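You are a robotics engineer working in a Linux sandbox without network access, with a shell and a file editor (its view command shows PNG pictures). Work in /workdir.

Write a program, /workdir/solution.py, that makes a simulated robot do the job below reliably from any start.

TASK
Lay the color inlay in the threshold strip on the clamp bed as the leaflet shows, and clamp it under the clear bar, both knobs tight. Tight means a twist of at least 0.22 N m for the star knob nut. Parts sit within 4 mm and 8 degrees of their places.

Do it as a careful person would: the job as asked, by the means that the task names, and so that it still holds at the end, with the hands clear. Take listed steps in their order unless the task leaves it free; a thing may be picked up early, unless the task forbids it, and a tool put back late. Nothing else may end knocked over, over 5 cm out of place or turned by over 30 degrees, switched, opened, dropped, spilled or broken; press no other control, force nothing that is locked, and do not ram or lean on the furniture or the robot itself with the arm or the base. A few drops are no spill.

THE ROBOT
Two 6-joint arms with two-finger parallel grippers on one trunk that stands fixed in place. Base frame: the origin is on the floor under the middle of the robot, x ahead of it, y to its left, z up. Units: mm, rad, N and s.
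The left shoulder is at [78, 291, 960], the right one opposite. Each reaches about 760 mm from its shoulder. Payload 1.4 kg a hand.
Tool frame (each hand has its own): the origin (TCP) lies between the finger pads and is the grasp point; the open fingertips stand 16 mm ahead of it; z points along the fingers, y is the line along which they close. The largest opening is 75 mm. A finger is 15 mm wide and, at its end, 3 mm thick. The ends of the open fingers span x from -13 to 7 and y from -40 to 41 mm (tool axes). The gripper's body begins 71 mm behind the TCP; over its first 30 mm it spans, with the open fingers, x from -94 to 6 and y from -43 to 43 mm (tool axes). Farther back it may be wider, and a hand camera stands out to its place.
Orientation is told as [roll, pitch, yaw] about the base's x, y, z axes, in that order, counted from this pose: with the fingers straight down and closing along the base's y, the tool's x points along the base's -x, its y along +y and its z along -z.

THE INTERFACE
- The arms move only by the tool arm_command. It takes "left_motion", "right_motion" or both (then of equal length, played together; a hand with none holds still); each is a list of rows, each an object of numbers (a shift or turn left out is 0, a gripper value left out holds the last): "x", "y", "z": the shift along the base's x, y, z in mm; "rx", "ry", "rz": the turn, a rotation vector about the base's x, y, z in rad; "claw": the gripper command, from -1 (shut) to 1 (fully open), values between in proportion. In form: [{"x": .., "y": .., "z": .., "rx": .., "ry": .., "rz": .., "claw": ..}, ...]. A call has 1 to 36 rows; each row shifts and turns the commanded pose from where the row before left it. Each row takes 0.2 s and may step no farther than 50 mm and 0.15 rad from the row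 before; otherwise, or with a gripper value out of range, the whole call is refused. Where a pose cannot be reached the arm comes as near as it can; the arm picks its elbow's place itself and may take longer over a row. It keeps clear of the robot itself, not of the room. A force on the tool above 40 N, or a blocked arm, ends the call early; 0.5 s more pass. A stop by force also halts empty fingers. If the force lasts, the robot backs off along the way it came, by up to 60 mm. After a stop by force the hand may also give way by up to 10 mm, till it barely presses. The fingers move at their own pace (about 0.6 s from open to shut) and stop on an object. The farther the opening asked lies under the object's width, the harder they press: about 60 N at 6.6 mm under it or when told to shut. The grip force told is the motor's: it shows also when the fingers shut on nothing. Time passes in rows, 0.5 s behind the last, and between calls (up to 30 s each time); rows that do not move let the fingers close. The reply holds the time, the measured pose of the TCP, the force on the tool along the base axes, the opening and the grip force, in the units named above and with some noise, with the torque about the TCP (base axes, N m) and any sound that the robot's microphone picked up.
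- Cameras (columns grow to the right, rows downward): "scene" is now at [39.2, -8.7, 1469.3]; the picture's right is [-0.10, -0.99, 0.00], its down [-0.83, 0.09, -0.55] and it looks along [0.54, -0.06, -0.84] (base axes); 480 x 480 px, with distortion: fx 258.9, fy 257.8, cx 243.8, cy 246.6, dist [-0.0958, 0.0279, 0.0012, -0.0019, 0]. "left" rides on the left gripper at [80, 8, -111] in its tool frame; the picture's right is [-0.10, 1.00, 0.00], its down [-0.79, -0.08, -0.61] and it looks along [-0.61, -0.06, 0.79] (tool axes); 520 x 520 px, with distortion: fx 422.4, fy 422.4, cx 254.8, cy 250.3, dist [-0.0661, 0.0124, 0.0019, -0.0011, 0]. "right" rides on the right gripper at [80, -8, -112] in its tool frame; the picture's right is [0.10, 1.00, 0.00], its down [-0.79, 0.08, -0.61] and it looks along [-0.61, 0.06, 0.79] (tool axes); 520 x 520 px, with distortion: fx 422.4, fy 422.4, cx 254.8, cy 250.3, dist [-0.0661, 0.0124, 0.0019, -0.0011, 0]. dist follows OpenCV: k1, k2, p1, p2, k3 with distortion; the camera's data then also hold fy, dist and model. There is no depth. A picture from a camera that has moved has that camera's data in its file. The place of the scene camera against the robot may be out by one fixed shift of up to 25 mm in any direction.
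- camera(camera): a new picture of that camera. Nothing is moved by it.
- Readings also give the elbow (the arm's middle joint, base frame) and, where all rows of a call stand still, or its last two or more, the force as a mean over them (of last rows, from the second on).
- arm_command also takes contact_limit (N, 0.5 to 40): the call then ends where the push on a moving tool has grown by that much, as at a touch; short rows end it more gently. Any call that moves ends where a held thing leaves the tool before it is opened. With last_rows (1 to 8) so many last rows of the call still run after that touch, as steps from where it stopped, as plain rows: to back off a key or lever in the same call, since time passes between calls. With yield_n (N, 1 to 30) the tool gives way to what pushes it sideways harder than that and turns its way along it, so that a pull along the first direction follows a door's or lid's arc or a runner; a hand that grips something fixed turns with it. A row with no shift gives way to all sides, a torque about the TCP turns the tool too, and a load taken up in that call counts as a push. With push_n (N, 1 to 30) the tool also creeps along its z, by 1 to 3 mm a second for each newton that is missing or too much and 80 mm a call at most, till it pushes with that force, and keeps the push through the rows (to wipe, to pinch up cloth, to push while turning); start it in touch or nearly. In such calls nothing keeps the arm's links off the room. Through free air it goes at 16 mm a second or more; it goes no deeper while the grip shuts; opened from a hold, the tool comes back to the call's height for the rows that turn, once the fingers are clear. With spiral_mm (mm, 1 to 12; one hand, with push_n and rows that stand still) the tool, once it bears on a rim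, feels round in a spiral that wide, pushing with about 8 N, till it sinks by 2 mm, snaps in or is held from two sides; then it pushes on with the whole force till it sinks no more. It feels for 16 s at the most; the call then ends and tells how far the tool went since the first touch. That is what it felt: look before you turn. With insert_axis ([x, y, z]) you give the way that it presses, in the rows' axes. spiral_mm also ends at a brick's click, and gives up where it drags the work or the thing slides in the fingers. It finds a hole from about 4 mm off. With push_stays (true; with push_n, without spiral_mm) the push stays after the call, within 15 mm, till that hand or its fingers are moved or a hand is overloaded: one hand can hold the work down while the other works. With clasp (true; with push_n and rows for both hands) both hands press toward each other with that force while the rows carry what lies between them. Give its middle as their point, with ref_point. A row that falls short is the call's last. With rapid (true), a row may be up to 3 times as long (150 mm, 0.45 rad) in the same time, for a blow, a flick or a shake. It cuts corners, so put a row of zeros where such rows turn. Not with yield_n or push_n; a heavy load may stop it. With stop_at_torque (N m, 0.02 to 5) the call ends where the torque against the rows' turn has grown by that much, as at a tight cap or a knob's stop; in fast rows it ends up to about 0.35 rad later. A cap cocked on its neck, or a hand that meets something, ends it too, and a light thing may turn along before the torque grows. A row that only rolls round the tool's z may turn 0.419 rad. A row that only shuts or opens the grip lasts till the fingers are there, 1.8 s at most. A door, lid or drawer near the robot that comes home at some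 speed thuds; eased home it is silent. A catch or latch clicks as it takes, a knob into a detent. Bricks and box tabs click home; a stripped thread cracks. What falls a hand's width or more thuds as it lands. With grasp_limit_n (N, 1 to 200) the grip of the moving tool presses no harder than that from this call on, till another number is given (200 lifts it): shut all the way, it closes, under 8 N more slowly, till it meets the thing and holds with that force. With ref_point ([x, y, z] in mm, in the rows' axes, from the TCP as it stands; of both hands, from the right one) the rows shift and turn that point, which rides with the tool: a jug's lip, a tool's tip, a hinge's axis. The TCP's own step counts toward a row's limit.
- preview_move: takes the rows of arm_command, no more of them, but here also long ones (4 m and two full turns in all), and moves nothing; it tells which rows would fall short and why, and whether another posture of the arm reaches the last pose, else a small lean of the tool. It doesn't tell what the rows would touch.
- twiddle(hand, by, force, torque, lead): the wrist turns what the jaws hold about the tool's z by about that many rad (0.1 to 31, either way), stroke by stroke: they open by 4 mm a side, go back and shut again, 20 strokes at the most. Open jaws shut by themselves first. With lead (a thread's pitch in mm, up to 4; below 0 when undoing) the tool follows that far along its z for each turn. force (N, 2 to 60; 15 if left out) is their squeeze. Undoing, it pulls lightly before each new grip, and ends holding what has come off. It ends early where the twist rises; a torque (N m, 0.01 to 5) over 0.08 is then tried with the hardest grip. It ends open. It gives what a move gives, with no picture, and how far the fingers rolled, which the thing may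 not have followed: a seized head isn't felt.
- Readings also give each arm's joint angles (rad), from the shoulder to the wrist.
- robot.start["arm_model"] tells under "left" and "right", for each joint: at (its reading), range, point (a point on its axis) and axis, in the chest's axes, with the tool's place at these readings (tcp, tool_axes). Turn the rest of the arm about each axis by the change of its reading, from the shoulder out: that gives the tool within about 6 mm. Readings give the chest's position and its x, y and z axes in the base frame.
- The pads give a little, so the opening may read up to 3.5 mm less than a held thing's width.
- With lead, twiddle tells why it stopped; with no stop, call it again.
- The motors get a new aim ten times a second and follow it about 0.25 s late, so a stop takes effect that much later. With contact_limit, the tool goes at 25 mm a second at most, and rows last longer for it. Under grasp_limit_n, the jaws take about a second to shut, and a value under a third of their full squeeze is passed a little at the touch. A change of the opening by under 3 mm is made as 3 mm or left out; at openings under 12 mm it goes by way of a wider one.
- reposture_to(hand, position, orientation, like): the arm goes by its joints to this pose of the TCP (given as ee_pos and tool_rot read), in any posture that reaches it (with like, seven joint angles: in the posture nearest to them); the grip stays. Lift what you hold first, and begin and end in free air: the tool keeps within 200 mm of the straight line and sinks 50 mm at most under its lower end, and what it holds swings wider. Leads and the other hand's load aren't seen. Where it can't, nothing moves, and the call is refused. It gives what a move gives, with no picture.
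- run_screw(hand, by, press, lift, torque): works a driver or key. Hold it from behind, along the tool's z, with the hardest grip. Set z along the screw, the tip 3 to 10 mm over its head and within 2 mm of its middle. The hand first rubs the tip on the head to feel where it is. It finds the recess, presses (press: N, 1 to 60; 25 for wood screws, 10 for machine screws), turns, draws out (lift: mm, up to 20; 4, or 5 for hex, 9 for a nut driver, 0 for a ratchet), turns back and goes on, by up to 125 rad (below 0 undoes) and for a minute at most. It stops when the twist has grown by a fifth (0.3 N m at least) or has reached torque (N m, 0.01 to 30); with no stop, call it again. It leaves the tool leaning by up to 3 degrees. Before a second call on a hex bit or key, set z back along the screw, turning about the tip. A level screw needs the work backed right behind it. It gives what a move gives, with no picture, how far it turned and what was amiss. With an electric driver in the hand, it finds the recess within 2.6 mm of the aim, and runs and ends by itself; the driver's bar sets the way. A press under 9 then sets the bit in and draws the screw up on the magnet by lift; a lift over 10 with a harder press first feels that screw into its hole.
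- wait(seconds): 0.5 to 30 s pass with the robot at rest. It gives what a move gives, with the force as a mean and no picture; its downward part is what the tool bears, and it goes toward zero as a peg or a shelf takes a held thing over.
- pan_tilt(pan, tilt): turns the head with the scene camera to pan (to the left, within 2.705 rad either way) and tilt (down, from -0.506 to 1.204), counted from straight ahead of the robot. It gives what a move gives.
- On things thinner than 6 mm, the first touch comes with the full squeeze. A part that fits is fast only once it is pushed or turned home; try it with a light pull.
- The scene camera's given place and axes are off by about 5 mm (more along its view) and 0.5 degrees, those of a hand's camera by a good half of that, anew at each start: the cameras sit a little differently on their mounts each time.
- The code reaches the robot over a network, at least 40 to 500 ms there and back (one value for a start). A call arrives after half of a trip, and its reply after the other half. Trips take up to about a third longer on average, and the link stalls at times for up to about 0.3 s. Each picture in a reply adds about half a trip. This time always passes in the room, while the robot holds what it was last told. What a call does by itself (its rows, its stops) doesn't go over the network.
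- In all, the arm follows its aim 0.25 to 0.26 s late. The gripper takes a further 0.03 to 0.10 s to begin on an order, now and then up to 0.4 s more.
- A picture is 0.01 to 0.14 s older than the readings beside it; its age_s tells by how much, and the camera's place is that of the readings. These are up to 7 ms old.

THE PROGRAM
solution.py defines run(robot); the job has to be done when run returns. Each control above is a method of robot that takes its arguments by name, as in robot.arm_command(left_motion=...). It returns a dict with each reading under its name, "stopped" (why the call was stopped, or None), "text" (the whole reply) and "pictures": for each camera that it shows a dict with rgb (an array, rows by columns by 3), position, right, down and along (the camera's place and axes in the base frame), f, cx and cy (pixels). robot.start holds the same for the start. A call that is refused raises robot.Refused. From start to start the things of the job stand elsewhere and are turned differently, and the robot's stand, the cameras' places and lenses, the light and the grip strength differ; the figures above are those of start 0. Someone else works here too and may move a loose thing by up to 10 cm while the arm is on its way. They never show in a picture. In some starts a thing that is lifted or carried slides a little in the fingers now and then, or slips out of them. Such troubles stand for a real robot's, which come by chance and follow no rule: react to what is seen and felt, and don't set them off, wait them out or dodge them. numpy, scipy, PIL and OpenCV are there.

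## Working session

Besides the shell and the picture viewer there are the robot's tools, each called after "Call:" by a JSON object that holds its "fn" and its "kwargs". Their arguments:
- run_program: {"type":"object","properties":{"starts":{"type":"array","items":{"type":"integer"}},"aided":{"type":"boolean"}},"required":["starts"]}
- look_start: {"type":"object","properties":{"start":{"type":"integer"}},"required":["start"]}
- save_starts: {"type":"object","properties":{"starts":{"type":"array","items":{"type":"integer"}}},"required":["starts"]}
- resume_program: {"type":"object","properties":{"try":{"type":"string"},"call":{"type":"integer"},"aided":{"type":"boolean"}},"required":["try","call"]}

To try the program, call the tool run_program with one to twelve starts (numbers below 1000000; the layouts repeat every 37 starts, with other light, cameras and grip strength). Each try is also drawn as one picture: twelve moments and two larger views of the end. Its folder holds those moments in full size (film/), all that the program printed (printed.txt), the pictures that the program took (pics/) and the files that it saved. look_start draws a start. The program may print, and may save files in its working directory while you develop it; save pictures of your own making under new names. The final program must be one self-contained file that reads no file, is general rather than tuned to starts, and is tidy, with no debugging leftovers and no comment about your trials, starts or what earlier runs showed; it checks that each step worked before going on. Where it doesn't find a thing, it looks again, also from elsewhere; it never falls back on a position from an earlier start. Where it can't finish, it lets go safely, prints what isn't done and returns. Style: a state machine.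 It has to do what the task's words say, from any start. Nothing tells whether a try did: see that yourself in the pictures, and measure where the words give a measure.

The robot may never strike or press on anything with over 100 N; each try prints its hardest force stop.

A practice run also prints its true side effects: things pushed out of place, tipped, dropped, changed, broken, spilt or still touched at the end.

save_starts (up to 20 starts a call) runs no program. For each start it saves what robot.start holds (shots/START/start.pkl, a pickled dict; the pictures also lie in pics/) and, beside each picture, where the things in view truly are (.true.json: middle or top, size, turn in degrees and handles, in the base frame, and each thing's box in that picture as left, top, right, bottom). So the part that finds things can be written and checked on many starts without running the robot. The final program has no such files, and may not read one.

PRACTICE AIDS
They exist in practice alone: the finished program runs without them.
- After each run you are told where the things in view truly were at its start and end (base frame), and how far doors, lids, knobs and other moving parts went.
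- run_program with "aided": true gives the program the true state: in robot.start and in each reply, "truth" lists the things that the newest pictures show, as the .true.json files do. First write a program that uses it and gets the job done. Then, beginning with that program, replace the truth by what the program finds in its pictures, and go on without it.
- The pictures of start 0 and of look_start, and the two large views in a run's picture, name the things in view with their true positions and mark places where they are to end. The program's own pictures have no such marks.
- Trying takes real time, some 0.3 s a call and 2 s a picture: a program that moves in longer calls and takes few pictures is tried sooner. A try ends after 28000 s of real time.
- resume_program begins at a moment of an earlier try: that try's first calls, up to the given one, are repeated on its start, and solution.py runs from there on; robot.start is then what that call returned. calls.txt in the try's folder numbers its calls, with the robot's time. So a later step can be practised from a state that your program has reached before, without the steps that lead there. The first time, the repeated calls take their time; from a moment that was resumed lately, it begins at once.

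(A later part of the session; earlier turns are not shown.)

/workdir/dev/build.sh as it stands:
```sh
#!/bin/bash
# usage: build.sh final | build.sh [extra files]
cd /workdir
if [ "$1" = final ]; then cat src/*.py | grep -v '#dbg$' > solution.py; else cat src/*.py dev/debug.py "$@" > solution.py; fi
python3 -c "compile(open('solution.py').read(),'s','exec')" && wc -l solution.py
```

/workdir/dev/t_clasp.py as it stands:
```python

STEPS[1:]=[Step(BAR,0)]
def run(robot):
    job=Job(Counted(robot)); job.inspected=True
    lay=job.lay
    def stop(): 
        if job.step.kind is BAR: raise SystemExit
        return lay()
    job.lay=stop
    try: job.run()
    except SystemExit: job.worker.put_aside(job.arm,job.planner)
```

```bash
cd /workdir && cat src/60_bench.py && dev/build.sh dev/t_clasp.py
```

```text
# ----------------------------------------------------------------- the bench

PARKED = np.array([-0.85, 0.08, 1.65, 1.35, math.pi / 2, -0.5])
FIRST_LOOKS = [((0, -20, 10), 430, 0, 0.3), ((0, -100, 10), 260, -1.2, 0.2), ((0, -100, 10), 250, 1.6, 0.5),
               ((-130, -40, 0), 380, 0, 0), ((130, -70, 0), 380, 0, 0.3), ((-110, -330, 0), 380, 0, 0),
               ((60, -330, 0), 380, 0, 0.1)]
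SIGHT_LINE = unit([0.0, -0.28, 1.0])
TABLE_TOP = Solid(box(3000, 3000, -100, TABLE), 1e3)
LEAFLET = Solid([(x, y, z) for x, z in ((229, -60), (290, 280), (500, 280), (500, -60)) for y in (-330, 330)], 1e3)
TUB = Solid(np.add(box(240, 200, TABLE, 70), (175, 558, 0)), 1e3)
BED_SIDES = Solid(box(96, 344, -50, 50), 1e3)
STUD_ROOM = [Solid(np.add(box(12, 12, 0, STUD_TOP), (0, y, 0)), 1e3) for y in (STUD_PLACE, -STUD_PLACE)]
FIXED = [(solid, np.eye(4)) for solid in (TABLE_TOP, LEAFLET, TUB, BOARD, BED, *STUD_ROOM)]


def finger_points(opening):
    points = []
    for z in (FINGER_LENGTH, 12, 6, 0, -7, -15, -25, -36, -47, -54, -70):
        far = np.interp(z, (-54, -47, -36, 12.4, FINGER_LENGTH), (-93, -70, -52, -7.5, -6.5))
        thick = np.interp(z, (-54, -12, 13, FINGER_LENGTH), (25, 7.6, 3.3, 2.6))
        points += [(x, y, z) for x in np.linspace(far, 6, int((6 - far) / 9) + 2) for y in (0, thick)]
    return np.vstack(both_fingers(points, opening))


def hand_points(arm, opening):
    """Points on the hand's surface, in the tool frame."""
    body = np.stack(grid(np.linspace(-94, 6, 10), np.linspace(-43, 43, 9), [-71]), axis=1)
    back = np.stack(grid([-95, -44, 7], [-43, 0, 43], [-95]), axis=1)
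    wrist = np.stack(grid([-74, -44, -14], [-30, 0, 30], [-120, -145, -170, -200]), axis=1)
    camera = apply(arm.mount, np.stack(grid([-15, 0, 15], [-15, 0, 15], [2, -25]), axis=1))
    return np.vstack([finger_points(opening), body, back, wrist, camera, between((0, 0, -119), (60, 0, -119), (0, 0.5, 1))])


def clearance(poses, points, obstacles):
    """For each pose of a cloud of points, its least distance from the obstacles."""
    cloud = apply(poses.reshape(-1, 4, 4), points)
    low, high = cloud.min(axis=(0, 1)) - 60, cloud.max(axis=(0, 1)) + 60
    least = np.full(len(cloud), 60.0)
    for solid, T in obstacles:
        corners = apply(T, solid.corners)
        if np.all(corners.max(axis=0) > low) and np.all(corners.min(axis=0) < high):
            planes = solid.planes @ inverse(T)
            gaps = (cloud @ planes[:, :3].T + planes[:, 3]).max(axis=2) - solid.fillet
            least = np.minimum(least, gaps.min(axis=1))
    return least.reshape(poses.shape[:-2])


def redness(colour):
    return np.log((colour[..., 0] + 4) / (colour[..., 1] + 4))


def warmth(colour):
    return np.log((colour[..., 0] + 4) / (colour[..., 2] + 4))


class Bench:
    """The board with its bed and loose things, as far as they are known, and the arms over it."""

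    def __init__(self, robot):
        self.robot = robot
        self.arms = [Arm(robot, "left"), Arm(robot, "right")]
        self.things = [Thing(kind) for kind in (STRIP, *PIECES, *PIECES, BAR, KNOB, KNOB)]
        self.bed_redness, self.light = {}, {}

    def all_of(self, kind):
        return [thing for thing in self.things if thing.kind is kind]

    def bodies(self, without=()):
        return [(solid, thing.T) for thing in self.things for solid in thing.kind.solids
                if thing.T is not None and thing not in without]

    def obstacles(self, without=()):
        return FIXED + self.bodies(without)

    def fixture_outline(self, camera):
        least_red = self.bed_redness[camera]

        def bed(inside, outside):
            red = redness(inside)
            return logistic(15 * (red - least_red)) * logistic(20 * (red - redness(outside) - 0.12))

        def board(inside, outside):
            return logistic(25 * (warmth(inside) - warmth(outside) - 0.12)) * logistic(15 * (least_red - redness(inside)))

        def outline(view, eye, reach):
            parts = [(BED, bed, 1.5), (BOARD, board, 3.0)]
            if reach < 5 and np.linalg.norm(eye) < 450:
                parts += [(solid, None, 1.5) for solid in PINS + STUDS]
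            covers = self.covers()
            for solid, likeness, margin in parts:
                points, tangents, out, _ = edge_points(solid, eye)
                keep = view.is_free(view.project(points))
                others = [cover for cover in covers if cover[0] is not solid and (likeness or cover[0] is not BED)]
                keep[keep] = unhidden(points[keep], eye, others, margin, margin + 2)
                yield points[keep], tangents[keep], out[keep], likeness

        return outline

    def search_bed(self, view, camera, T, doubt):
        """Finds the bed from afar as the red patch of the right shape."""
        red = redness(cv2.blur(view.image, (3, 3))) * (view.image[..., 0] > 60)
        found = []
        for least_red in (0.22, 0.28, 0.34, 0.40, 0.46, 0.52):
            for blob in blobs(view, red > least_red, 600)[:3]:
                start = T
                if camera == "scene":
                    start = pose(view.on_level([blob.middle], BOARD_HEIGHT)[0], T[:3, :3])
                rough, cost = blob.fit(BED.corners * 1.01, start, doubt)
                if cost < 60:
                    self.bed_redness[camera] = float(np.median(red[blob.mask > 0])) - 0.13
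                    fit = fit_edges([view], rough, self.fixture_outline(camera), doubt, (6, 4, 2, 2), start)
                    found.append((fit.count, self.bed_redness[camera], fit))
        if not found or max(f[0] for f in found) < 80:
            return None
        _, self.bed_redness[camera], fit = max(found, key=lambda f: f[0])
        return fit

    def find_bed(self):
        """Places the robot against the bench with the head's camera."""
        for head in (None, (0.0, 0.95), (0.35, 0.9), (-0.35, 0.9), (0.0, 0.7)):
            if head:
                self.robot.pan_tilt(pan=head[0], tilt=head[1])
            view = View(self.robot.camera(camera="scene")["pictures"]["scene"])
            record(view, "scene")  #dbg
            fit = self.search_bed(view, "scene", np.eye(4), spread(40, 40, 15, 0.012, 0.012, 0.15))
            if fit and fit.share > 0.65:
                log("bed", fit.T[:3, 3], np.degrees(heading(fit.T)), fit.share, fit.count, self.bed_redness)  #dbg
                place = pose([*fit.T[:2, 3], (fit.T[2, 3] + BOARD_HEIGHT) / 2], rot_z(heading(fit.T)))
                for arm in self.arms:
                    arm.model = Calibration(arm.side, inverse(place))
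                return
        raise Setback("the clamp bed is not in sight")

    def survey(self):
        """Teaches each arm where it truly is, and finds the loose things."""
        for arm in self.arms:
            mount, share = find_mount(arm, self.robot.start["pictures"][arm.name])
            if share > 0.4:
                arm.mount = mount
            start = arm.q
            arm.sweep(lambda shares: between(start, PARKED, shares))
        self.find_bed()
        views = []
        for arm in self.arms:
            for (x, y, z), away, yaw, slant in FIRST_LOOKS:
                view = self.look_at(arm, (x, y * arm.side, z), away, yaw * arm.side, slant)
                if view is not None:
                    self.notice(view)
                    views.append(view)
        for kind in (STRIP, BAR):
            self.all_of(kind)[0].T = match_slab([view for view in views if view.wood is not None], kind, self.covers())
        self.search(self.things, None, views, rounds=1)

    def look(self, arm):
        """A picture from the hand, its place pinned down by the bed and board where they show."""
        view = View(self.robot.camera(camera=arm.name)["pictures"][arm.name])
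        arm.model.last_miss = np.eye(4)
        hide_fingers(view, arm)
        view.T = arm.tool @ arm.mount
        self.carry(arm)
        to_origin = np.eye(6)
        to_origin[:3, 3:] = np.cross(np.eye(3), arm.tool[:3, 3])
        doubt = 2 * to_origin @ arm.model.doubt(arm.q) @ to_origin.T
        if arm.name in self.bed_redness:
            fit = self.follow_bed(view, arm.name, doubt)
        else:
            fit = self.search_bed(view, arm.name, np.eye(4), doubt)
        view.pinned = fit is not None and fit.count >= 25 and fit.share > 0.55
        before = arm.tool  #dbg
        if view.pinned:
            view.T = inverse(fit.T) @ view.T
            arm.model.learn(arm.q, view.T @ inverse(arm.mount), to_origin.T @ fit.information @ to_origin)
            self.carry(arm)
        self.weigh_light(view, arm.name)
        log("look", len(VIEWS), arm.name, fit and (round(fit.share, 2), fit.count), "at", arm.tool[:3, 3], "moved", show(offset(arm.tool, before)))  #dbg
        record(view, arm.name, arm)  #dbg
        return view

    def covers(self, without=()):
        return [(solid, np.eye(4)) for solid in (BED, *STUDS)] + self.bodies(without)

    def in_sight(self, view, points, without=()):
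        seen = view.is_free(view.project(points))
        seen[seen] = unhidden(points[seen], view.T[:3, 3], self.covers(without), 2.0, 0.0)
        return seen

    def weigh_light(self, view, camera):
        """Takes the board's wood as the picture's measure of colour, or else that of the last picture."""
        pixels = view.project(BARE_WOOD[self.in_sight(view, BARE_WOOD)])
        if len(pixels) > 25:
            wood = view.sample(pixels[None])[0]
            self.light[camera] = (np.median(hues(wood), axis=0), np.percentile(hues(wood) @ TINT, 30),
                                  0.94 * np.percentile(wood[:, 0], 95))
        view.wood, view.untinted, view.glare = self.light.get(camera, (None, 0.0, 255.0))

    def follow_bed(self, view, camera, doubt):
        """Finds the bed and the board near where the arm's model puts them."""
        point = view.on_level([(view.size[0] / 2, 150)], 0)[0]
        J = np.c_[np.eye(3), -np.cross(np.eye(3), point)]
        pixels = math.sqrt(np.trace(J @ doubt @ J.T)) * view.focal[0] / np.linalg.norm(point - view.T[:3, 3])
        fits = []
        for widen in (1, 2.5):
            reaches = narrowing(min(50, widen * max(10, 2 * pixels)))
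            fits.append(fit_edges([view], np.eye(4), self.fixture_outline(camera), doubt * widen ** 2, reaches))
            if fits[0].share > 0.85:
                break
        return fits[-1] if fits[-1].share > fits[0].share + 0.04 else fits[0]

    @staticmethod
    def carry(arm):
        if arm.held:
            arm.held.T = arm.tool @ arm.in_hand

    def moving_points(self, arm, opening=None):
        points = hand_points(arm, arm.opening if opening is None else opening)
        if arm.held:
            points = np.vstack([points, apply(arm.in_hand, arm.held.kind.surface)])
        return points

    @staticmethod
    def hull(arm, margin):
        """An obstacle round the arm, from its hand to its shoulder."""
        points = [*apply(arm.tool, hand_points(arm, arm.opening)), apply(arm.model.base, shoulder(arm.side))]
        return Solid(points, 1e3, fillet=margin), np.eye(4)

    def travel(self, arm, T, opening=None, step=42.0):
        """Goes to T through free air, by the joints, lifting the shoulder as far as things require."""
        start, end = arm.aim, arm.joints(T)
        points, obstacles = self.moving_points(arm), self.obstacles([arm.held]) + [self.hull(self.other(arm), 10)]

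        def joints(shares, lift):
            q = between(start, end + arm.lag.sag * bool(arm.held), logistic(9 * (shares - 0.5)) * 1.0225 - 0.01125 if lift else shares)
            q[:, 1] -= lift * np.sin(math.pi * shares) ** 0.7
            return q

        shares, ways = np.linspace(0, 1, 25), []
        for lift in (0, 0.06, 0.12, 0.2, 0.3, 0.45):
            room = clearance(arm.model.tool(joints(shares, lift)), points, obstacles)
            wanted = np.minimum(22, np.minimum(room[0] + 90 * shares, room[-1] + 90 * (1 - shares)) - 4)
            ways.append((min(0, (room - wanted).min()), -lift))
            if ways[-1][0] == 0:
                break
        lift = -max(ways)[1]
        arm.sweep(lambda shares: joints(np.clip(shares, 0, 1), lift), step, opening)
        self.carry(arm)

    def park(self, arm):
        if abs(arm.q - PARKED).max() > 0.1:
            self.travel(arm, arm.model.tool(PARKED))

    def use(self, arm):
        """Clears the bench of the other arm."""
        self.park(self.other(arm))

    def other(self, arm):
        return self.arms[arm is self.arms[0]]

    def vantage(self, arm, point, away, yaw=None, slant=0.0, busy=None):
        """A pose from which the hand's camera has the point in sight, clear of a busy hand; or None."""
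        yaws, leans, ranges = grid(degrees(-180, 170, 10), degrees(-45, 30, 7.5), away * np.array([1, 1.2, 1.45]))
        R = attitude(yaws, leans)
        sight = R @ arm.mount[:3, :3] @ SIGHT_LINE
        eyes = point - ranges[:, None] * sight
        poses = pose(eyes - R @ arm.mount[:3, 3], R)
        q, usable = arm.model.joints(poses)
        cost = 2 * abs(np.arccos(-sight[:, 2]) - slant) + 3 * (ranges / away - 1)
        cost += 0.25 * np.linalg.norm(q - arm.q, axis=1) if yaw is None else abs(wrap(yaws - yaw))
        points, obstacles = self.moving_points(arm), self.obstacles([arm.held])
        if busy:
            hand = apply(busy.tool, hand_points(busy, busy.opening)[len(finger_points(0)):])
            usable &= ~Solid(hand, 1e3).hides(point, eyes, 15)
            cost += 1.5 * abs(sight @ np.cross(UP, busy.tool[:3, 1]))
            obstacles.append(self.hull(busy, 45))
        for some in np.array_split(np.argsort(cost + 1e3 * ~usable)[:usable.sum()], 1 + usable.sum() // 40):
            if len(some) and len(clear := some[clearance(poses[some], points, obstacles) > 25]):
                return poses[clear[0]]
        return None

    def look_at(self, arm, point, away, yaw=None, slant=0.0):
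        T = self.vantage(arm, np.array(point, float), away, yaw, slant)
        if T is None:
            return None
        self.use(arm)
        self.travel(arm, T)
        return self.look(arm)

    def notice(self, view, wanted=None):
        """Brings the small loose parts up to date with a picture; the wanted one is measured anew."""
        if view.wood is None:
            return
        spots = [(colour, pixel, view.on_level([pixel], 6)[0]) for colour, pixel in seeds(view)]
        loose = [thing for thing in self.things if not thing.kind.long and not thing.laid and not thing.perched
                 and thing not in (arm.held for arm in self.arms)]
        for thing in loose:
            if thing.T is None:
                continue
            colour, sight = thing.kind.colour, view.T[:3, 3] - thing.middle
            seeded = any(np.linalg.norm(point - thing.middle) < 30 for other, _, point in spots if other == colour)
            plain = sight[2] > 0.6 * np.linalg.norm(sight) and self.shows_whole(view, thing.kind, thing.T, [thing])
            if thing is wanted or plain and not seeded:
                spots.append((colour, view.project(thing.middle + 5 * UP), thing.middle))
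                thing.forget()
        for colour, pixel, point in spots:
            missing = [thing for thing in loose if thing.T is None and thing.kind.colour == colour]
            if not missing or not self.in_sight(view, point[None])[0]:
                continue
            kinds = [kind for kind in (KNOB, *PIECES) if kind.colour == colour]
            worth, share, T, kind = max(((*match(view, kind, pixel), kind) for kind in kinds), key=lambda m: m[0])
            missing = [thing for thing in missing if thing.kind is kind]
            if missing and worth > 5 and share > 0.62 and self.shows_whole(view, kind, T):
                thing = min(missing, key=lambda t: 150 if t.last_place is None else np.linalg.norm(t.last_place - point))
                thing.T = T
                log("  found", kind.name, worth, share, thing.middle, np.degrees(heading(T)), np.degrees(tilt(T)))  #dbg

    def shows_whole(self, view, kind, T, without=()):
        near = np.linalg.norm(T[:3, 3] - view.T[:3, 3]) < 500
        return near and self.in_sight(view, apply(T, kind.surface), without).mean() > 0.9

    def search(self, things, near=None, views=(), rounds=3):
        """Looks over the bench, outward from near and from ever other sides, till the things are found."""
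        views = list(views)
        xs, ys = grid(np.arange(-200, 221, 30), np.arange(-480, 481, 30))
        cells = np.c_[xs, ys, 0 * xs + 3.0]
        cells = cells[clearance(pose(cells), np.zeros((1, 3)), [(BED, np.eye(4)), (TUB, np.eye(4))]) > 12]
        surround = np.array([(0, 0, 0), (22, 0, 0), (-22, 0, 0), (0, 22, 0), (0, -22, 0)])
        order = np.hypot(*((cells - (near if near is not None else (-20, 0, 0)))[:, :2] * (1, 0.6)).T)
        for away, slant, turn in ((400, 0.15, 0.0), (300, 0.45, 0.9), (260, 0.2, -0.9))[:rounds]:
            unseen, counted = np.ones(len(cells), bool), len(views) if turn else 0
            while True:
                for view in views[counted:]:
                    free = view.is_free(view.project(cells[:, None] + surround)).all(axis=1)
                    unseen &= ~(free & (np.linalg.norm(cells - view.T[:3, 3], axis=1) < 1.2 * away))
                if len(views) > counted:
                    for thing in things:
                        if thing.T is None and thing.kind.long:
                            thing.T = match_slab([v for v in views[-8:] if v.wood is not None], thing.kind, self.covers())
                counted = len(views)
                if all(thing.T is not None for thing in things):
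                    return
                if not unseen.any():
                    break
                first = np.argmin(order + 1e4 * ~unseen)
                group = unseen & (np.linalg.norm(cells - cells[first], axis=1) < 0.3 * away)
                unseen[first] = False
                point = cells[group].mean(axis=0)
                arm = self.nearest_arm(point)
                view = self.look_at(arm, point, away, turn * arm.side, slant)
                if view is not None:
                    self.notice(view)
                    views.append(view)

    def nearest_arm(self, point):
        return min(self.arms, key=lambda arm: np.linalg.norm(apply(arm.model.base, shoulder(arm.side)) - point))
2510 solution.py
```

Call:
{"fn": "run_program", "kwargs": {"starts": [0,10], "aided": true}}

```text
start 0: the program ran to its end; ended at 477 s after 190 calls; force stops 0; side effects: none; picture: runs/031_start0/film.png
truly, at the start (base frame, mm): grooved threshold strip middle [418.0, -133.0, 758.0], turned 84.0 degrees; blue inlay piece middle [563.0, 237.0, 758.0], turned 37.0 degrees; blue inlay piece middle [561.0, -391.0, 758.0], turned -163.0 degrees; brown inlay piece middle [637.0, -390.0, 758.0], turned -166.0 degrees; brown inlay piece middle [374.0, -341.0, 750.0], turned 48.0 degrees; green inlay piece middle [467.0, -441.0, 758.0], turned 116.0 degrees; green inlay piece middle [408.0, 228.0, 758.0], turned -170.0 degrees; pink inlay piece middle [644.0, 197.0, 758.0], turned -41.0 degrees; pink inlay piece middle [418.0, 326.0, 758.0], turned 1.0 degrees; black inlay piece middle [481.0, 302.0, 758.0], turned -128.0 degrees; black inlay piece middle [498.0, -344.0, 758.0], turned -97.0 degrees; clear pressure bar middle [721.0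, -102.0, 755.0], turned 106.0 degrees; star knob nut middle [433.0, 172.0, 763.0], turned -160.0 degrees; star knob nut middle [601.0, -285.0, 763.0], turned -172.0 degrees; inlay parts board middle [547.0, -70.0, 746.0], turned -90.0 degrees; inlay clamp bed middle [567.0, -70.0, 782.0], turned -90.0 degrees
truly, at the end (base frame, mm): grooved threshold strip middle [567.0, -70.0, 778.0], turned 90.0 degrees; blue inlay piece middle [563.0, 237.0, 758.0], turned 37.0 degrees; blue inlay piece middle [561.0, -391.0, 758.0], turned -163.0 degrees; brown inlay piece middle [373.0, -341.0, 750.0], turned 48.0 degrees; green inlay piece middle [467.0, -441.0, 758.0], turned 116.0 degrees; green inlay piece middle [408.0, 228.0, 758.0], turned -170.0 degrees; pink inlay piece middle [644.0, 197.0, 758.0], turned -41.0 degrees; pink inlay piece middle [418.0, 326.0, 758.0], turned 1.0 degrees; black inlay piece middle [481.0, 302.0, 758.0], turned -128.0 degrees; black inlay piece middle [498.0, -344.0, 758.0], turned -97.0 degrees; clear pressure bar middle [423.0, -115.0, 758.0], turned 90.0 degrees; star knob nut middle [487.0, 247.0, 763.0], turned -156.0 degrees; inlay parts board middle [547.0, -70.0, 746.0], turned -90.0 degrees; inlay clamp bed middle [567.0, -70.0, 782.0], turned -90.0 degrees

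start 10: the program ran to its end; ended at 614 s after 220 calls; force stops 0; side effects: none; picture: runs/031_start10/film.png
truly, at the start (base frame, mm): grooved threshold strip middle [452.0, -20.0, 758.0], turned -90.0 degrees; blue inlay piece middle [381.0, -411.0, 752.0], turned 38.0 degrees; brown inlay piece middle [416.0, -292.0, 758.0], turned 12.0 degrees; brown inlay piece middle [563.0, -347.0, 758.0], turned -117.0 degrees; green inlay piece middle [425.0, -220.0, 758.0], turned 163.0 degrees; green inlay piece middle [604.0, 277.0, 758.0], turned -134.0 degrees; pink inlay piece middle [491.0, 348.0, 758.0], turned -49.0 degrees; pink inlay piece middle [429.0, 324.0, 758.0], turned -101.0 degrees; black inlay piece middle [426.0, 210.0, 758.0], turned -118.0 degrees; black inlay piece middle [521.0, -445.0, 746.0], turned -170.0 degrees; clear pressure bar middle [726.0, -6.0, 755.0], turned 105.0 degrees; star knob nut middle [601.0, 205.0, 763.0], turned -102.0 degrees; star knob nut middle [568.0, -265.0, 763.0], turned 110.0 degrees; inlay parts board middle [547.0, -20.0, 746.0], turned -90.0 degrees; inlay clamp bed middle [567.0, -20.0, 782.0], turned -90.0 degrees
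truly, at the end (base frame, mm): grooved threshold strip middle [567.0, -20.0, 778.0], turned -90.0 degrees; blue inlay piece middle [573.0, 377.0, 758.0], turned 104.0 degrees; blue inlay piece middle [381.0, -411.0, 752.0], turned 36.0 degrees; brown inlay piece middle [416.0, -292.0, 758.0], turned 12.0 degrees; brown inlay piece middle [563.0, -347.0, 758.0], turned -117.0 degrees; green inlay piece middle [425.0, -220.0, 758.0], turned 163.0 degrees; pink inlay piece middle [491.0, 348.0, 758.0], turned -49.0 degrees; pink inlay piece middle [429.0, 324.0, 758.0], turned -101.0 degrees; black inlay piece middle [426.0, 210.0, 758.0], turned -118.0 degrees; black inlay piece middle [521.0, -445.0, 746.0], turned -170.0 degrees; clear pressure bar middle [469.0, 112.0, 758.0], turned 75.0 degrees; star knob nut middle [568.0, -265.0, 763.0], turned 110.0 degrees; inlay parts board middle [547.0, -20.0, 746.0], turned -90.0 degrees; inlay clamp bed middle [566.0, -20.0, 782.0], turned -90.0 degrees; towel middle [733.0, 506.0, 763.0], its own corners [[814.0, 527.0, 761.0], [656.0, 573.0, 745.0], [643.0, 493.0, 745.0], [813.0, 443.0, 779.0]], 23% lying open; towel tub middle [732.0, 508.0, 770.0], turned -90.0 degrees
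```

```bash
cd /workdir && for s in 0 10; do echo == $s; awk '/STATE FETCH/{f=1} f' runs/031_start$s/dbg.txt | grep -v '^     move' | cut -c1-220; cat runs/031_start$s/printed.txt; done
```

```text
== 0
STATE FETCH ('bar', 0) call 85 t=185
clasp inf
tow 9.18 right y-90 l0 r55 [180.2 -62.3  12.6] y-90 l0 r40 [124.9 -62.3  24. ]
look 26 right (1.0, 20) at [131.5 -63.8  50.6] moved [0. 0. 0. 0. 0. 0.]
  way 2 1.0 150 0.73 [154.  -36.1  -2.7] 7.9
     press [-1.4  0.6 -0.2 -0.3  0.2  0.2]
  towed [ 0.2 -6.  -5.7 -0.7 -0.2 -0.5]
STATE FIND ('bar', 0) call 95 t=224
look 27 right (0.91, 176) at [-41.4 -35.8 191. ] moved [ 0.4  0.5 -0.1  0.1  0.  -0. ]
slab bar 1.59 1.75 [105. -45.]
  way 0 0.5 108 0.07 [102.8 -36.7  -0. ] 0.02
  way 2 0.23 58 5.69 [103.6 -32.5  10.6] 32.55
STATE FETCH ('bar', 0) call 97 t=228
clasp inf
tow 5.32 right y-90 l0 r40 [ 137.3 -108.7   24. ] y-90 l0 r30 [ 100.5 -108.7   25.7]
look 28 right (1.0, 29) at [  98.1 -104.6   75.8] moved [ 0.9  0.1  0.1  0.  -0.1  0.1]
  way 0 0.79 86 0.12 [ 95.  -35.5  -0. ] 0.04
  way 2 0.19 23 4.69 [ 96.8 -39.1  13. ] 28.76
     press [-1.4 -0.5 -2.9 -0.1  0.5  0.1]
  towed [ 4.1 -1.3  0.8 -0.2 -0.9 -0.5]
STATE FIND ('bar', 0) call 105 t=256
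look 29 right (0.87, 189) at [-37.  -37.3 219.9] moved [-0.6  0.1  0.3 -0.  -0.1  0. ]
slab bar 1.81 1.66 [ 84. -18.]
  way 0 0.43 83 0.04 [ 83.6 -22.4  -0. ] 0.01
STATE FETCH ('bar', 0) call 107 t=260
clasp inf
tow -0.82 right y-90 l0 r30 [  98.3 -203.    20.7] y-90 l0 r25 [  87.2 -106.7   21.4]
look 30 right (1.0, 57) at [  67.8 -200.1   74.4] moved [ 0.2  0.3 -0.5  0.   0.1 -0. ]
  way 0 0.38 18 0.0 [ 79.6 -23.5  -0. ] 0.0
SETBACK the bar is not where it was
STATE RECOVER ('bar', 0) call 109 t=269
STATE CHOOSE ('bar', 0) call 116 t=279
STATE FIND ('bar', 0) call 116 t=279
look 31 right (0.91, 258) at [-52.7 -37.1 220.7] moved [-0.1  0.   0.3  0.  -0.  -0.1]
slab bar 1.83 1.66 [ 87. -42.]
  way 0 0.45 88 0.02 [ 85.5 -40.9  -0. ] 0.01
STATE FETCH ('bar', 0) call 118 t=287
clasp inf
tow 4.51 right y-90 l0 r35 [ 114.8 -116.6   24.9] y-90 l0 r30 [ 100.5 -116.6   25.7]
look 32 right (0.97, 69) at [  79.  -113.4   79.3] moved [ 0.2 -0.3 -0.5 -0.   0.   0. ]
  way 0 0.68 71 0.26 [ 80.5 -40.4  -0.1] 0.04
     press [-1.8 -0.8 -5.9 -0.2  0.4 -0.1]
  towed [ 1.5 -0.5 -4.1 -0.2 -0.6 -0.3]
STATE FIND ('bar', 0) call 126 t=314
look 33 right (0.97, 283) at [-52.5 -36.4 213.7] moved [-0.2  0.2  0.1 -0.1  0.1  0. ]
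slab bar 1.62 1.57 [ 81. -33.]
  way 0 1.0 146 0.08 [ 80.5 -33.6   0.1] 0.01
STATE FETCH ('bar', 0) call 128 t=319
clasp 4.09 [-122.    0.    0.] 0.0 ['y0 l0 r-28', 'y180 l0 r28']
tow -2.01 right y-90 l0 r25 [  78.2 -215.6   21.5] y-90 l0 r25 [  75.3 -108.6   21.5]
look 34 right (1.0, 82) at [  51.2 -212.9   78.9] moved [ 0.6 -0.6 -0.5  0.1  0.   0. ]
  way 0 1.0 46 0.16 [ 80.7 -33.9  -0.1] 0.04
     press [ 0.2  0.6  0.9 -0.1  0.   0.3]
  towed [  3.5 -13.7   1.6  -1.7  -0.3  -1.4]
STATE FIND ('bar', 0) call 136 t=349
look 35 right (0.98, 294) at [-54.  -35.  214.7] moved [-0.1 -0.  -0.1 -0.   0.1 -0. ]
slab bar 1.53 1.57 [81. 51.]
  way 0 1.0 135 0.04 [80.4 55.6 -0. ] 0.01
STATE FETCH ('bar', 0) call 138 t=354
clasp 1.3 [-122.    0.    0.] 0.0 ['y0 l0 r-28', 'y180 l0 r30']
look 36 left (1.0, 51) at [ 41.2 240.5  72.5] moved [ 0.2 -0.6 -0.1 -0.1  0.  -0. ]
look 37 right (0.99, 103) at [  49.6 -125.3   73.3] moved [ 0.3 -0.   0.1  0.   0.  -0. ]
  way 0 1.0 86 0.14 [80.2 56.2  0.2] 0.02
     press [-0.4 -0.6 -0.7  0.   0.1  0.1]
     press [-1.  -0.1  0.3 -0.1 -0.2  0.2]
look 38 left (1.0, 33) at [ 68.6 238.3  17.8] moved [ 0.1 -0.1  0.1 -0.  -0.  -0. ]
look 39 right (0.94, 59) at [  78.4 -127.1   18.4] moved [-0.1 -0.1 -0.2  0.   0.   0. ]
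  way 0 1.0 96 0.08 [80.3 55.9  0.1] 0.04
  clasp [ 0.2 -3.3  3.  -1.7  0.  -0.7] [ 0.2  3.7  3.3  1.3 -0.2  0.7]
  clasp [-4.2 -4.1 -5.9 -0.5  1.1 -0.7] [-3.7  3.5 -5.9  0.4  0.9  0.6]
  peek 40 [([643.0, -15.0, 773.0], 92.0, 1)]
  clasp [-5.2 -4.  -7.1 -0.4  1.4 -0.6] [-4.   3.6 -4.3  0.5  0.9  0.6]
  peek 41 [([643.0, -15.0, 840.0], 92.0, 1)]
  clasp [-4.9 -2.9 -4.8 -0.3  1.  -0.7] [-1.6  4.5 -2.8  0.3  0.5  0.9]
  peek 42 [([543.0, -42.0, 843.0], 92.0, 0)]
  clasp [-4.2 -2.7 -2.  -0.5  0.7 -0.7] [-0.3  3.   0.   0.3  0.4  1. ]
  peek 43 [([443.0, -70.0, 846.0], 91.0, 0)]
  clasp [-2.9 -2.5  0.8 -0.4  0.5 -0.7] [-0.2  3.   2.5  0.6 -0.3  0.7]
  peek 44 [([443.0, -70.0, 758.0], 90.0, 0)]
  clasp [-1.2  7.2 -1.1  0.1  0.3 -0.5] [ 1.2 -9.   1.8  0.1 -0.3  0.4]
STATE FIND ('bar', 0) call 166 t=423
look 45 right (0.79, 226) at [-244.    -5.5  252.2] moved [ 0.3  0.1 -0.3 -0.1  0.   0. ]
slab bar 1.36 1.57 [-123.    0.]
  way 0 1.0 253 0.21 [-124.5   -0.7   -0.2] 0.02
STATE TAKE ('bar', 0) call 169 t=435
plan bar right 1.54 y-90 l36 r0 [-124.4    0.5   23.2] 46.0
look 46 right (0.99, 69) at [-124.8    2.5   72. ] moved [-0.4 -0.1  0.3  0.   0.1  0.1]
  way 0 1.0 115 0.06 [-124.6   -0.8    0.1] 0.02
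plan bar right 1.61 y-90 l36 r0 [-124.6    0.4   23.5] 46.0
     press [-0.  -0.   0.8 -0.1 -0.2  0.3]
  at grip [-0.1 -0.1  0.9 -0.1 -0.3  0.3]
  closed 33.3 [-0.1 -0.1  0.9 -0.1 -0.3  0.3]
look 47 right (1.0, 84) at [-128.3   -2.6   55.8] moved [-0.4 -0.6 -0.2 -0.1  0.1 -0. ]
  held 1.0 49 moved [ 0.4 -0.4 -0.3  0.   0.  -0. ] opening 33.3
STATE LAY ('bar', 0) call 180 t=461
stage 1.56 y-90 l36 r0 [-144.7  -44.1   23.8] 0.0
look 48 right (1.0, 56) at [-144.6  -44.7   44.7] moved [-0.1  0.3  0.7  0.  -0.1  0. ]
     press [ 0.1  0.1  2.   0.  -0.2 -0. ]
look 49 right (0.98, 63) at [-146.3  -44.    64.5] moved [ 0.   0.1  0.3  0.1 -0.   0. ]
  way 0 0.98 109 0.03 [-144.5  -45.    -0. ] 0.0
== 10
STATE FETCH ('bar', 0) call 72 t=160
clasp inf
tow 14.56 left y-120 l0 r45 [153.3 114.6  19.4] y-120 l0 r40 [131.5 114.   24. ]
look 28 left (1.0, 64) at [115.1 135.4  66.5] moved [-2.2  0.2 -0.8  0.   0.1  0. ]
  way 2 0.98 203 0.89 [158.3  16.7  -3.1] 8.98
     press [-0.7  0.9 -1.4  0.4  0.4  0.3]
  towed [ 4.5  5.3 -0.2  0.1 -0.7  0.6]
STATE FIND ('bar', 0) call 81 t=193
look 29 left (0.97, 175) at [-41.1  36.1 193.6] moved [ 2.  -1.7  0.9 -0.1 -0.1 -0.1]
slab bar 1.37 1.92 [156.  18.]
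  way 2 0.99 252 0.73 [157.4  17.3  -2.4] 6.33
STATE FETCH ('bar', 0) call 83 t=198
clasp inf
tow 13.23 left y-120 l0 r40 [139.  116.8  22.5] y-120 l0 r35 [109.8 116.2  24.9]
look 30 left (1.0, 77) at [105.7 131.5  73.7] moved [ 0.1  0.4  0.1 -0.   0.   0.1]
  way 2 0.99 170 0.44 [156.4  18.5  -2.1] 6.78
     press [-1.6  1.5 -2.1  0.   0.4  0.4]
  towed [ 3.4  4.2 -0.4  0.1 -0.5  0.3]
STATE FIND ('bar', 0) call 92 t=228
look 31 left (0.97, 183) at [-42.3  37.5 190. ] moved [ 0.6 -0.5  0.1  0.  -0.  -0.1]
slab bar 1.32 2.09 [153.  21.]
  way 2 0.97 234 0.38 [157.3  18.1  -1.8] 5.55
STATE FETCH ('bar', 0) call 94 t=233
clasp inf
tow 12.57 left y-120 l0 r40 [123.2 114.6  24.6] y-120 l0 r35 [100.6 114.   24.9]
look 32 left (0.98, 85) at [ 88.6 129.6  72.8] moved [ 0.4  0.2 -0.  -0.  -0.   0. ]
  way 2 0.83 182 0.43 [157.8  16.2  -2.3] 5.47
     press [-1.9  2.5 -1.2  0.5  0.6  0.5]
  towed [ 4.6  7.3  2.2  0.4 -0.7  1. ]
STATE FIND ('bar', 0) call 103 t=263
look 33 left (0.99, 181) at [-41.8  36.8 192.2] moved [ 0.4 -0.3  0.1 -0.   0.  -0. ]
slab bar 1.31 2.09 [150.  18.]
  way 2 0.98 235 0.16 [154.   15.4  -2. ] 5.68
STATE FETCH ('bar', 0) call 105 t=268
clasp inf
tow 12.55 left y-120 l0 r40 [121.7 112.4  24.3] y-120 l0 r35 [100.6 111.8  24.9]
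look 34 left (0.99, 86) at [ 87.7 127.2  73.3] moved [ 0.1  0.2 -0.6 -0.   0.   0. ]
  way 2 0.9 195 0.68 [154.4  12.7  -2.5] 5.34
     press [-2.8  1.1 -2.4 -0.1  0.8  0.5]
  towed [ 6.3  7.4  1.3 -0.  -1.2  1.3]
STATE FIND ('bar', 0) call 114 t=297
look 35 right (0.99, 182) at [-42.1  -7.5 190.6] moved [-0.3  0.5 -0.7  0.   0.1  0. ]
slab bar 1.36 2.01 [147.  15.]
  way 2 1.0 234 1.14 [147.7  14.4  -1.6] 5.62
STATE FETCH ('bar', 0) call 117 t=308
clasp inf
tow 12.51 left y-120 l0 r40 [119.8 112.4  24.1] y-120 l0 r35 [100.6 111.8  24.9]
look 36 left (0.91, 81) at [ 87.2 134.1  72.4] moved [-0.   0.1 -0.1 -0.1 -0.   0. ]
  way 2 0.94 170 1.62 [146.8  13.2  -2. ] 5.05
     press [-2.6  1.5 -2.9  0.1  0.6  0. ]
  towed [ 6.7  5.3  0.2 -0.2 -1.4  0.6]
STATE FIND ('bar', 0) call 126 t=343
look 37 right (0.98, 179) at [-40.9  -8.7 191.6] moved [ 0.2  0.3  0.  -0.   0.   0. ]
slab bar 1.41 2.01 [144.  15.]
  way 2 1.0 243 0.96 [144.3  12.1  -1.1] 6.21
STATE FETCH ('bar', 0) call 129 t=354
clasp inf
tow 12.51 left y-120 l0 r40 [118.8 110.5  24.5] y-120 l0 r35 [100.6 109.9  24.9]
look 38 left (0.99, 92) at [ 85.8 132.3  73.3] moved [ 0.  -0.8 -0.4 -0.   0.  -0. ]
  way 2 1.0 179 1.12 [143.7  11.1  -0.8] 6.07
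     press [-3.5  1.8 -4.   0.1  1.   0.3]
  towed [ 6.7  5.1 -0.4 -0.2 -1.4  0.8]
STATE FIND ('bar', 0) call 139 t=390
look 39 right (0.97, 208) at [-49.7  -7.7 190.2] moved [ 0.4  0.3 -0.1  0.  -0.  -0. ]
slab bar 1.46 1.96 [141.  12.]
  way 0 0.55 128 6.94 [141.9  11.4  -0.1] 0.04
  way 2 1.0 242 0.87 [141.2   9.7  -0.7] 6.73
STATE FETCH ('bar', 0) call 142 t=401
clasp inf
tow 12.51 left y-120 l0 r40 [117.8 108.5  24.8] y-120 l0 r35 [100.6 107.9  24.9]
look 40 left (0.97, 87) at [ 84.8 131.5  71.5] moved [ 0.1 -0.6 -0.2 -0.   0.  -0. ]
  way 2 0.98 168 1.31 [140.7   9.   -0.3] 6.45
     press [-4.1  0.8 -4.1  0.3  1.   0.1]
  towed [ 6.8  3.1  0.  -0.4 -1.3  0.3]
STATE FIND ('bar', 0) call 152 t=437
look 41 right (0.98, 215) at [-50.6  -8.3 191.8] moved [ 0.3  0.2  0.  -0.   0.  -0. ]
slab bar 1.46 1.96 [138.  12.]
  way 0 0.54 128 4.07 [139.1  10.1  -0.1] 0.05
  way 2 1.0 242 0.83 [138.2   8.   -0.2] 7.26
STATE FETCH ('bar', 0) call 155 t=448
clasp inf
tow 12.55 left y-120 l0 r40 [116.6 107.   25.2] y-120 l0 r35 [100.6 106.5  24.9]
look 42 left (0.99, 87) at [ 84.4 129.   74.1] moved [-0.1 -0.4 -0.2 -0.   0.  -0. ]
  way 0 0.8 136 4.57 [139.6   4.3   0. ] 0.04
  way 2 1.0 168 0.29 [137.4   7.7  -0. ] 7.66
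     press [-3.4  1.6 -4.6  0.4  1.   0.3]
  towed [ 5.7  3.7 -0.5 -0.2 -1.1  0.5]
STATE FIND ('bar', 0) call 164 t=483
look 43 right (0.99, 216) at [-49.8  -8.5 192.2] moved [ 0.4  0.1  0.2 -0.   0.  -0. ]
slab bar 1.2 1.96 [135.   3.]
  way 0 0.99 228 0.36 [135.3   6.1   0.1] 0.08
  way 2 0.63 154 3.67 [135.    5.    0.3] 5.68
STATE FETCH ('bar', 0) call 167 t=494
clasp inf
STATE TAKE ('bar', 0) call 167 t=494
plan bar left 12.68 y-65 l-54 r10 [112.5  48.7  20.5] 47.57
look 44 left (0.91, 121) at [109.4  46.1  66.2] moved [ 2.7 -1.8 -0.8  0.1  1.1  0.4]
  way 0 0.93 164 0.89 [134.6   9.   -0.8] 0.09
  way 2 0.62 115 5.18 [137.3   2.9   0.4] 4.86
plan bar left 14.49 y-59 l-48 r0 [96.5 88.1 22.6] 49.92
look 45 left (0.99, 167) at [93.1 85.5 67.5] moved [-0.8  0.2  0.1  0.1  0.1  0.1]
  way 0 1.0 208 0.67 [135.6   3.9   0.1] 0.12
  way 2 0.56 118 0.96 [134.1   4.4   0.1] 7.4
plan bar left 12.9 y-65 l-54 r10 [112.9  46.6  20.4] 47.58
look 46 left (0.92, 132) at [108.5  45.3  61.9] moved [ 1.8 -0.5 -0.5 -0.   1.   0.3]
  way 0 1.0 179 1.06 [134.5  11.   -1. ] 0.08
  way 2 0.57 109 3.15 [137.5   4.    0.3] 6.14
plan bar left 22.5 y-59 l-42 r0 [ 88.  108.   21.6] 49.46
look 47 left (0.94, 190) at [ 84.  104.3  67.5] moved [-2.2  0.6 -0.  -0.1  0.2  0.1]
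  way 0 0.99 219 0.65 [135.6   3.8   0.1] 0.07
  way 2 0.56 128 1.64 [134.2   4.3   0. ] 6.95
     press [ 0.2  0.2 -2.1  0.2 -0.1  0.1]
     press [-0.6  0.2  0.9  0.3  0.2  0.1]
  at grip [-0.9  0.3 -0.4  0.2  0.3  0.2]
  closed 33.1 [ 0.4  0.2  0.6  0.4 -0.3 -0.4]
look 48 left (0.97, 167) at [ 80.1 114.1  46.7] moved [-2.7  1.4 -3.8  0.   0.5  0.3]
  held 0.9 190 moved [-2.2 -1.4 -1.3  0.4  0.2  1.1] opening 33.1
STATE SHIFT ('bar', 0) call 185 t=541
stage 5.43 y-90 l-28 r0 [-96.8 101.7  87.1] 14.12
look 49 left (0.89, 211) at [-93.1 101.1 114.3] moved [ 0.2  0.6  1.1  0.2  0.1 -0. ]
     press [ 2.5 -1.7  1.7 -0.6 -0.6  0. ]
look 50 left (0.96, 298) at [-93.9  99.8 127.2] moved [ 0.2  0.7  0.6  0.2  0.1 -0. ]
STATE FIND ('bar', 0) call 195 t=557
look 51 right (0.81, 241) at [-239.2  -25.4  248.9] moved [-0.2  0.   0.4 -0.1  0.   0. ]
slab bar 1.73 1.57 [-93.  -6.]
  way 0 1.0 237 0.07 [-94.5  -4.6  -0.1] 0.02
STATE TAKE ('bar', 0) call 198 t=567
plan bar left 3.35 y83 l30 r0 [-93.5  57.4  23.7] 49.97
look 52 left (0.97, 63) at [-91.8  58.8  70.6] moved [ 0.4 -0.3  0.8 -0.  -0.  -0.1]
  way 0 0.97 110 0.02 [-94.3  -4.6   0.1] 0.02
plan bar left 3.27 y83 l30 r0 [-93.7  37.4  23.8] 49.51
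     press [ 0.3  0.3  1.3  0.1 -0.   0. ]
     press [ 0.3  0.3  1.3  0.1 -0.   0. ]
  at grip [ 0.7  0.1  2.5  0.1 -0.   0. ]
  closed 33.5 [ 0.   0.2  2.8 -0.1  0.5  0.4]
look 53 left (1.0, 53) at [-98.7  41.3  49.9] moved [-0.2 -0.1 -1.4 -0.   0.  -0.1]
  held 0.98 49 moved [ 1.6  0.1 -1.8  0.  -0.  -0.2] opening 33.5
STATE LAY ('bar', 0) call 210 t=597
stage 4.09 y75 l30 r0 [-86.6 176.2  24.2] 0.0
look 54 left (0.95, 147) at [-79.2 175.3  52.8] moved [ 3.7  0.4 -0.6 -0.2  0.8 -0.1]
     press [ 0.6 -0.6  2.3 -0.1  0.1 -0.1]
look 55 left (0.88, 135) at [-86.3 175.6  65.4] moved [ 1.4  1.5 -0.  -0.   0.   0.1]
  way 0 0.94 102 0.03 [-97.6 134.4   0.1] 0.02
```

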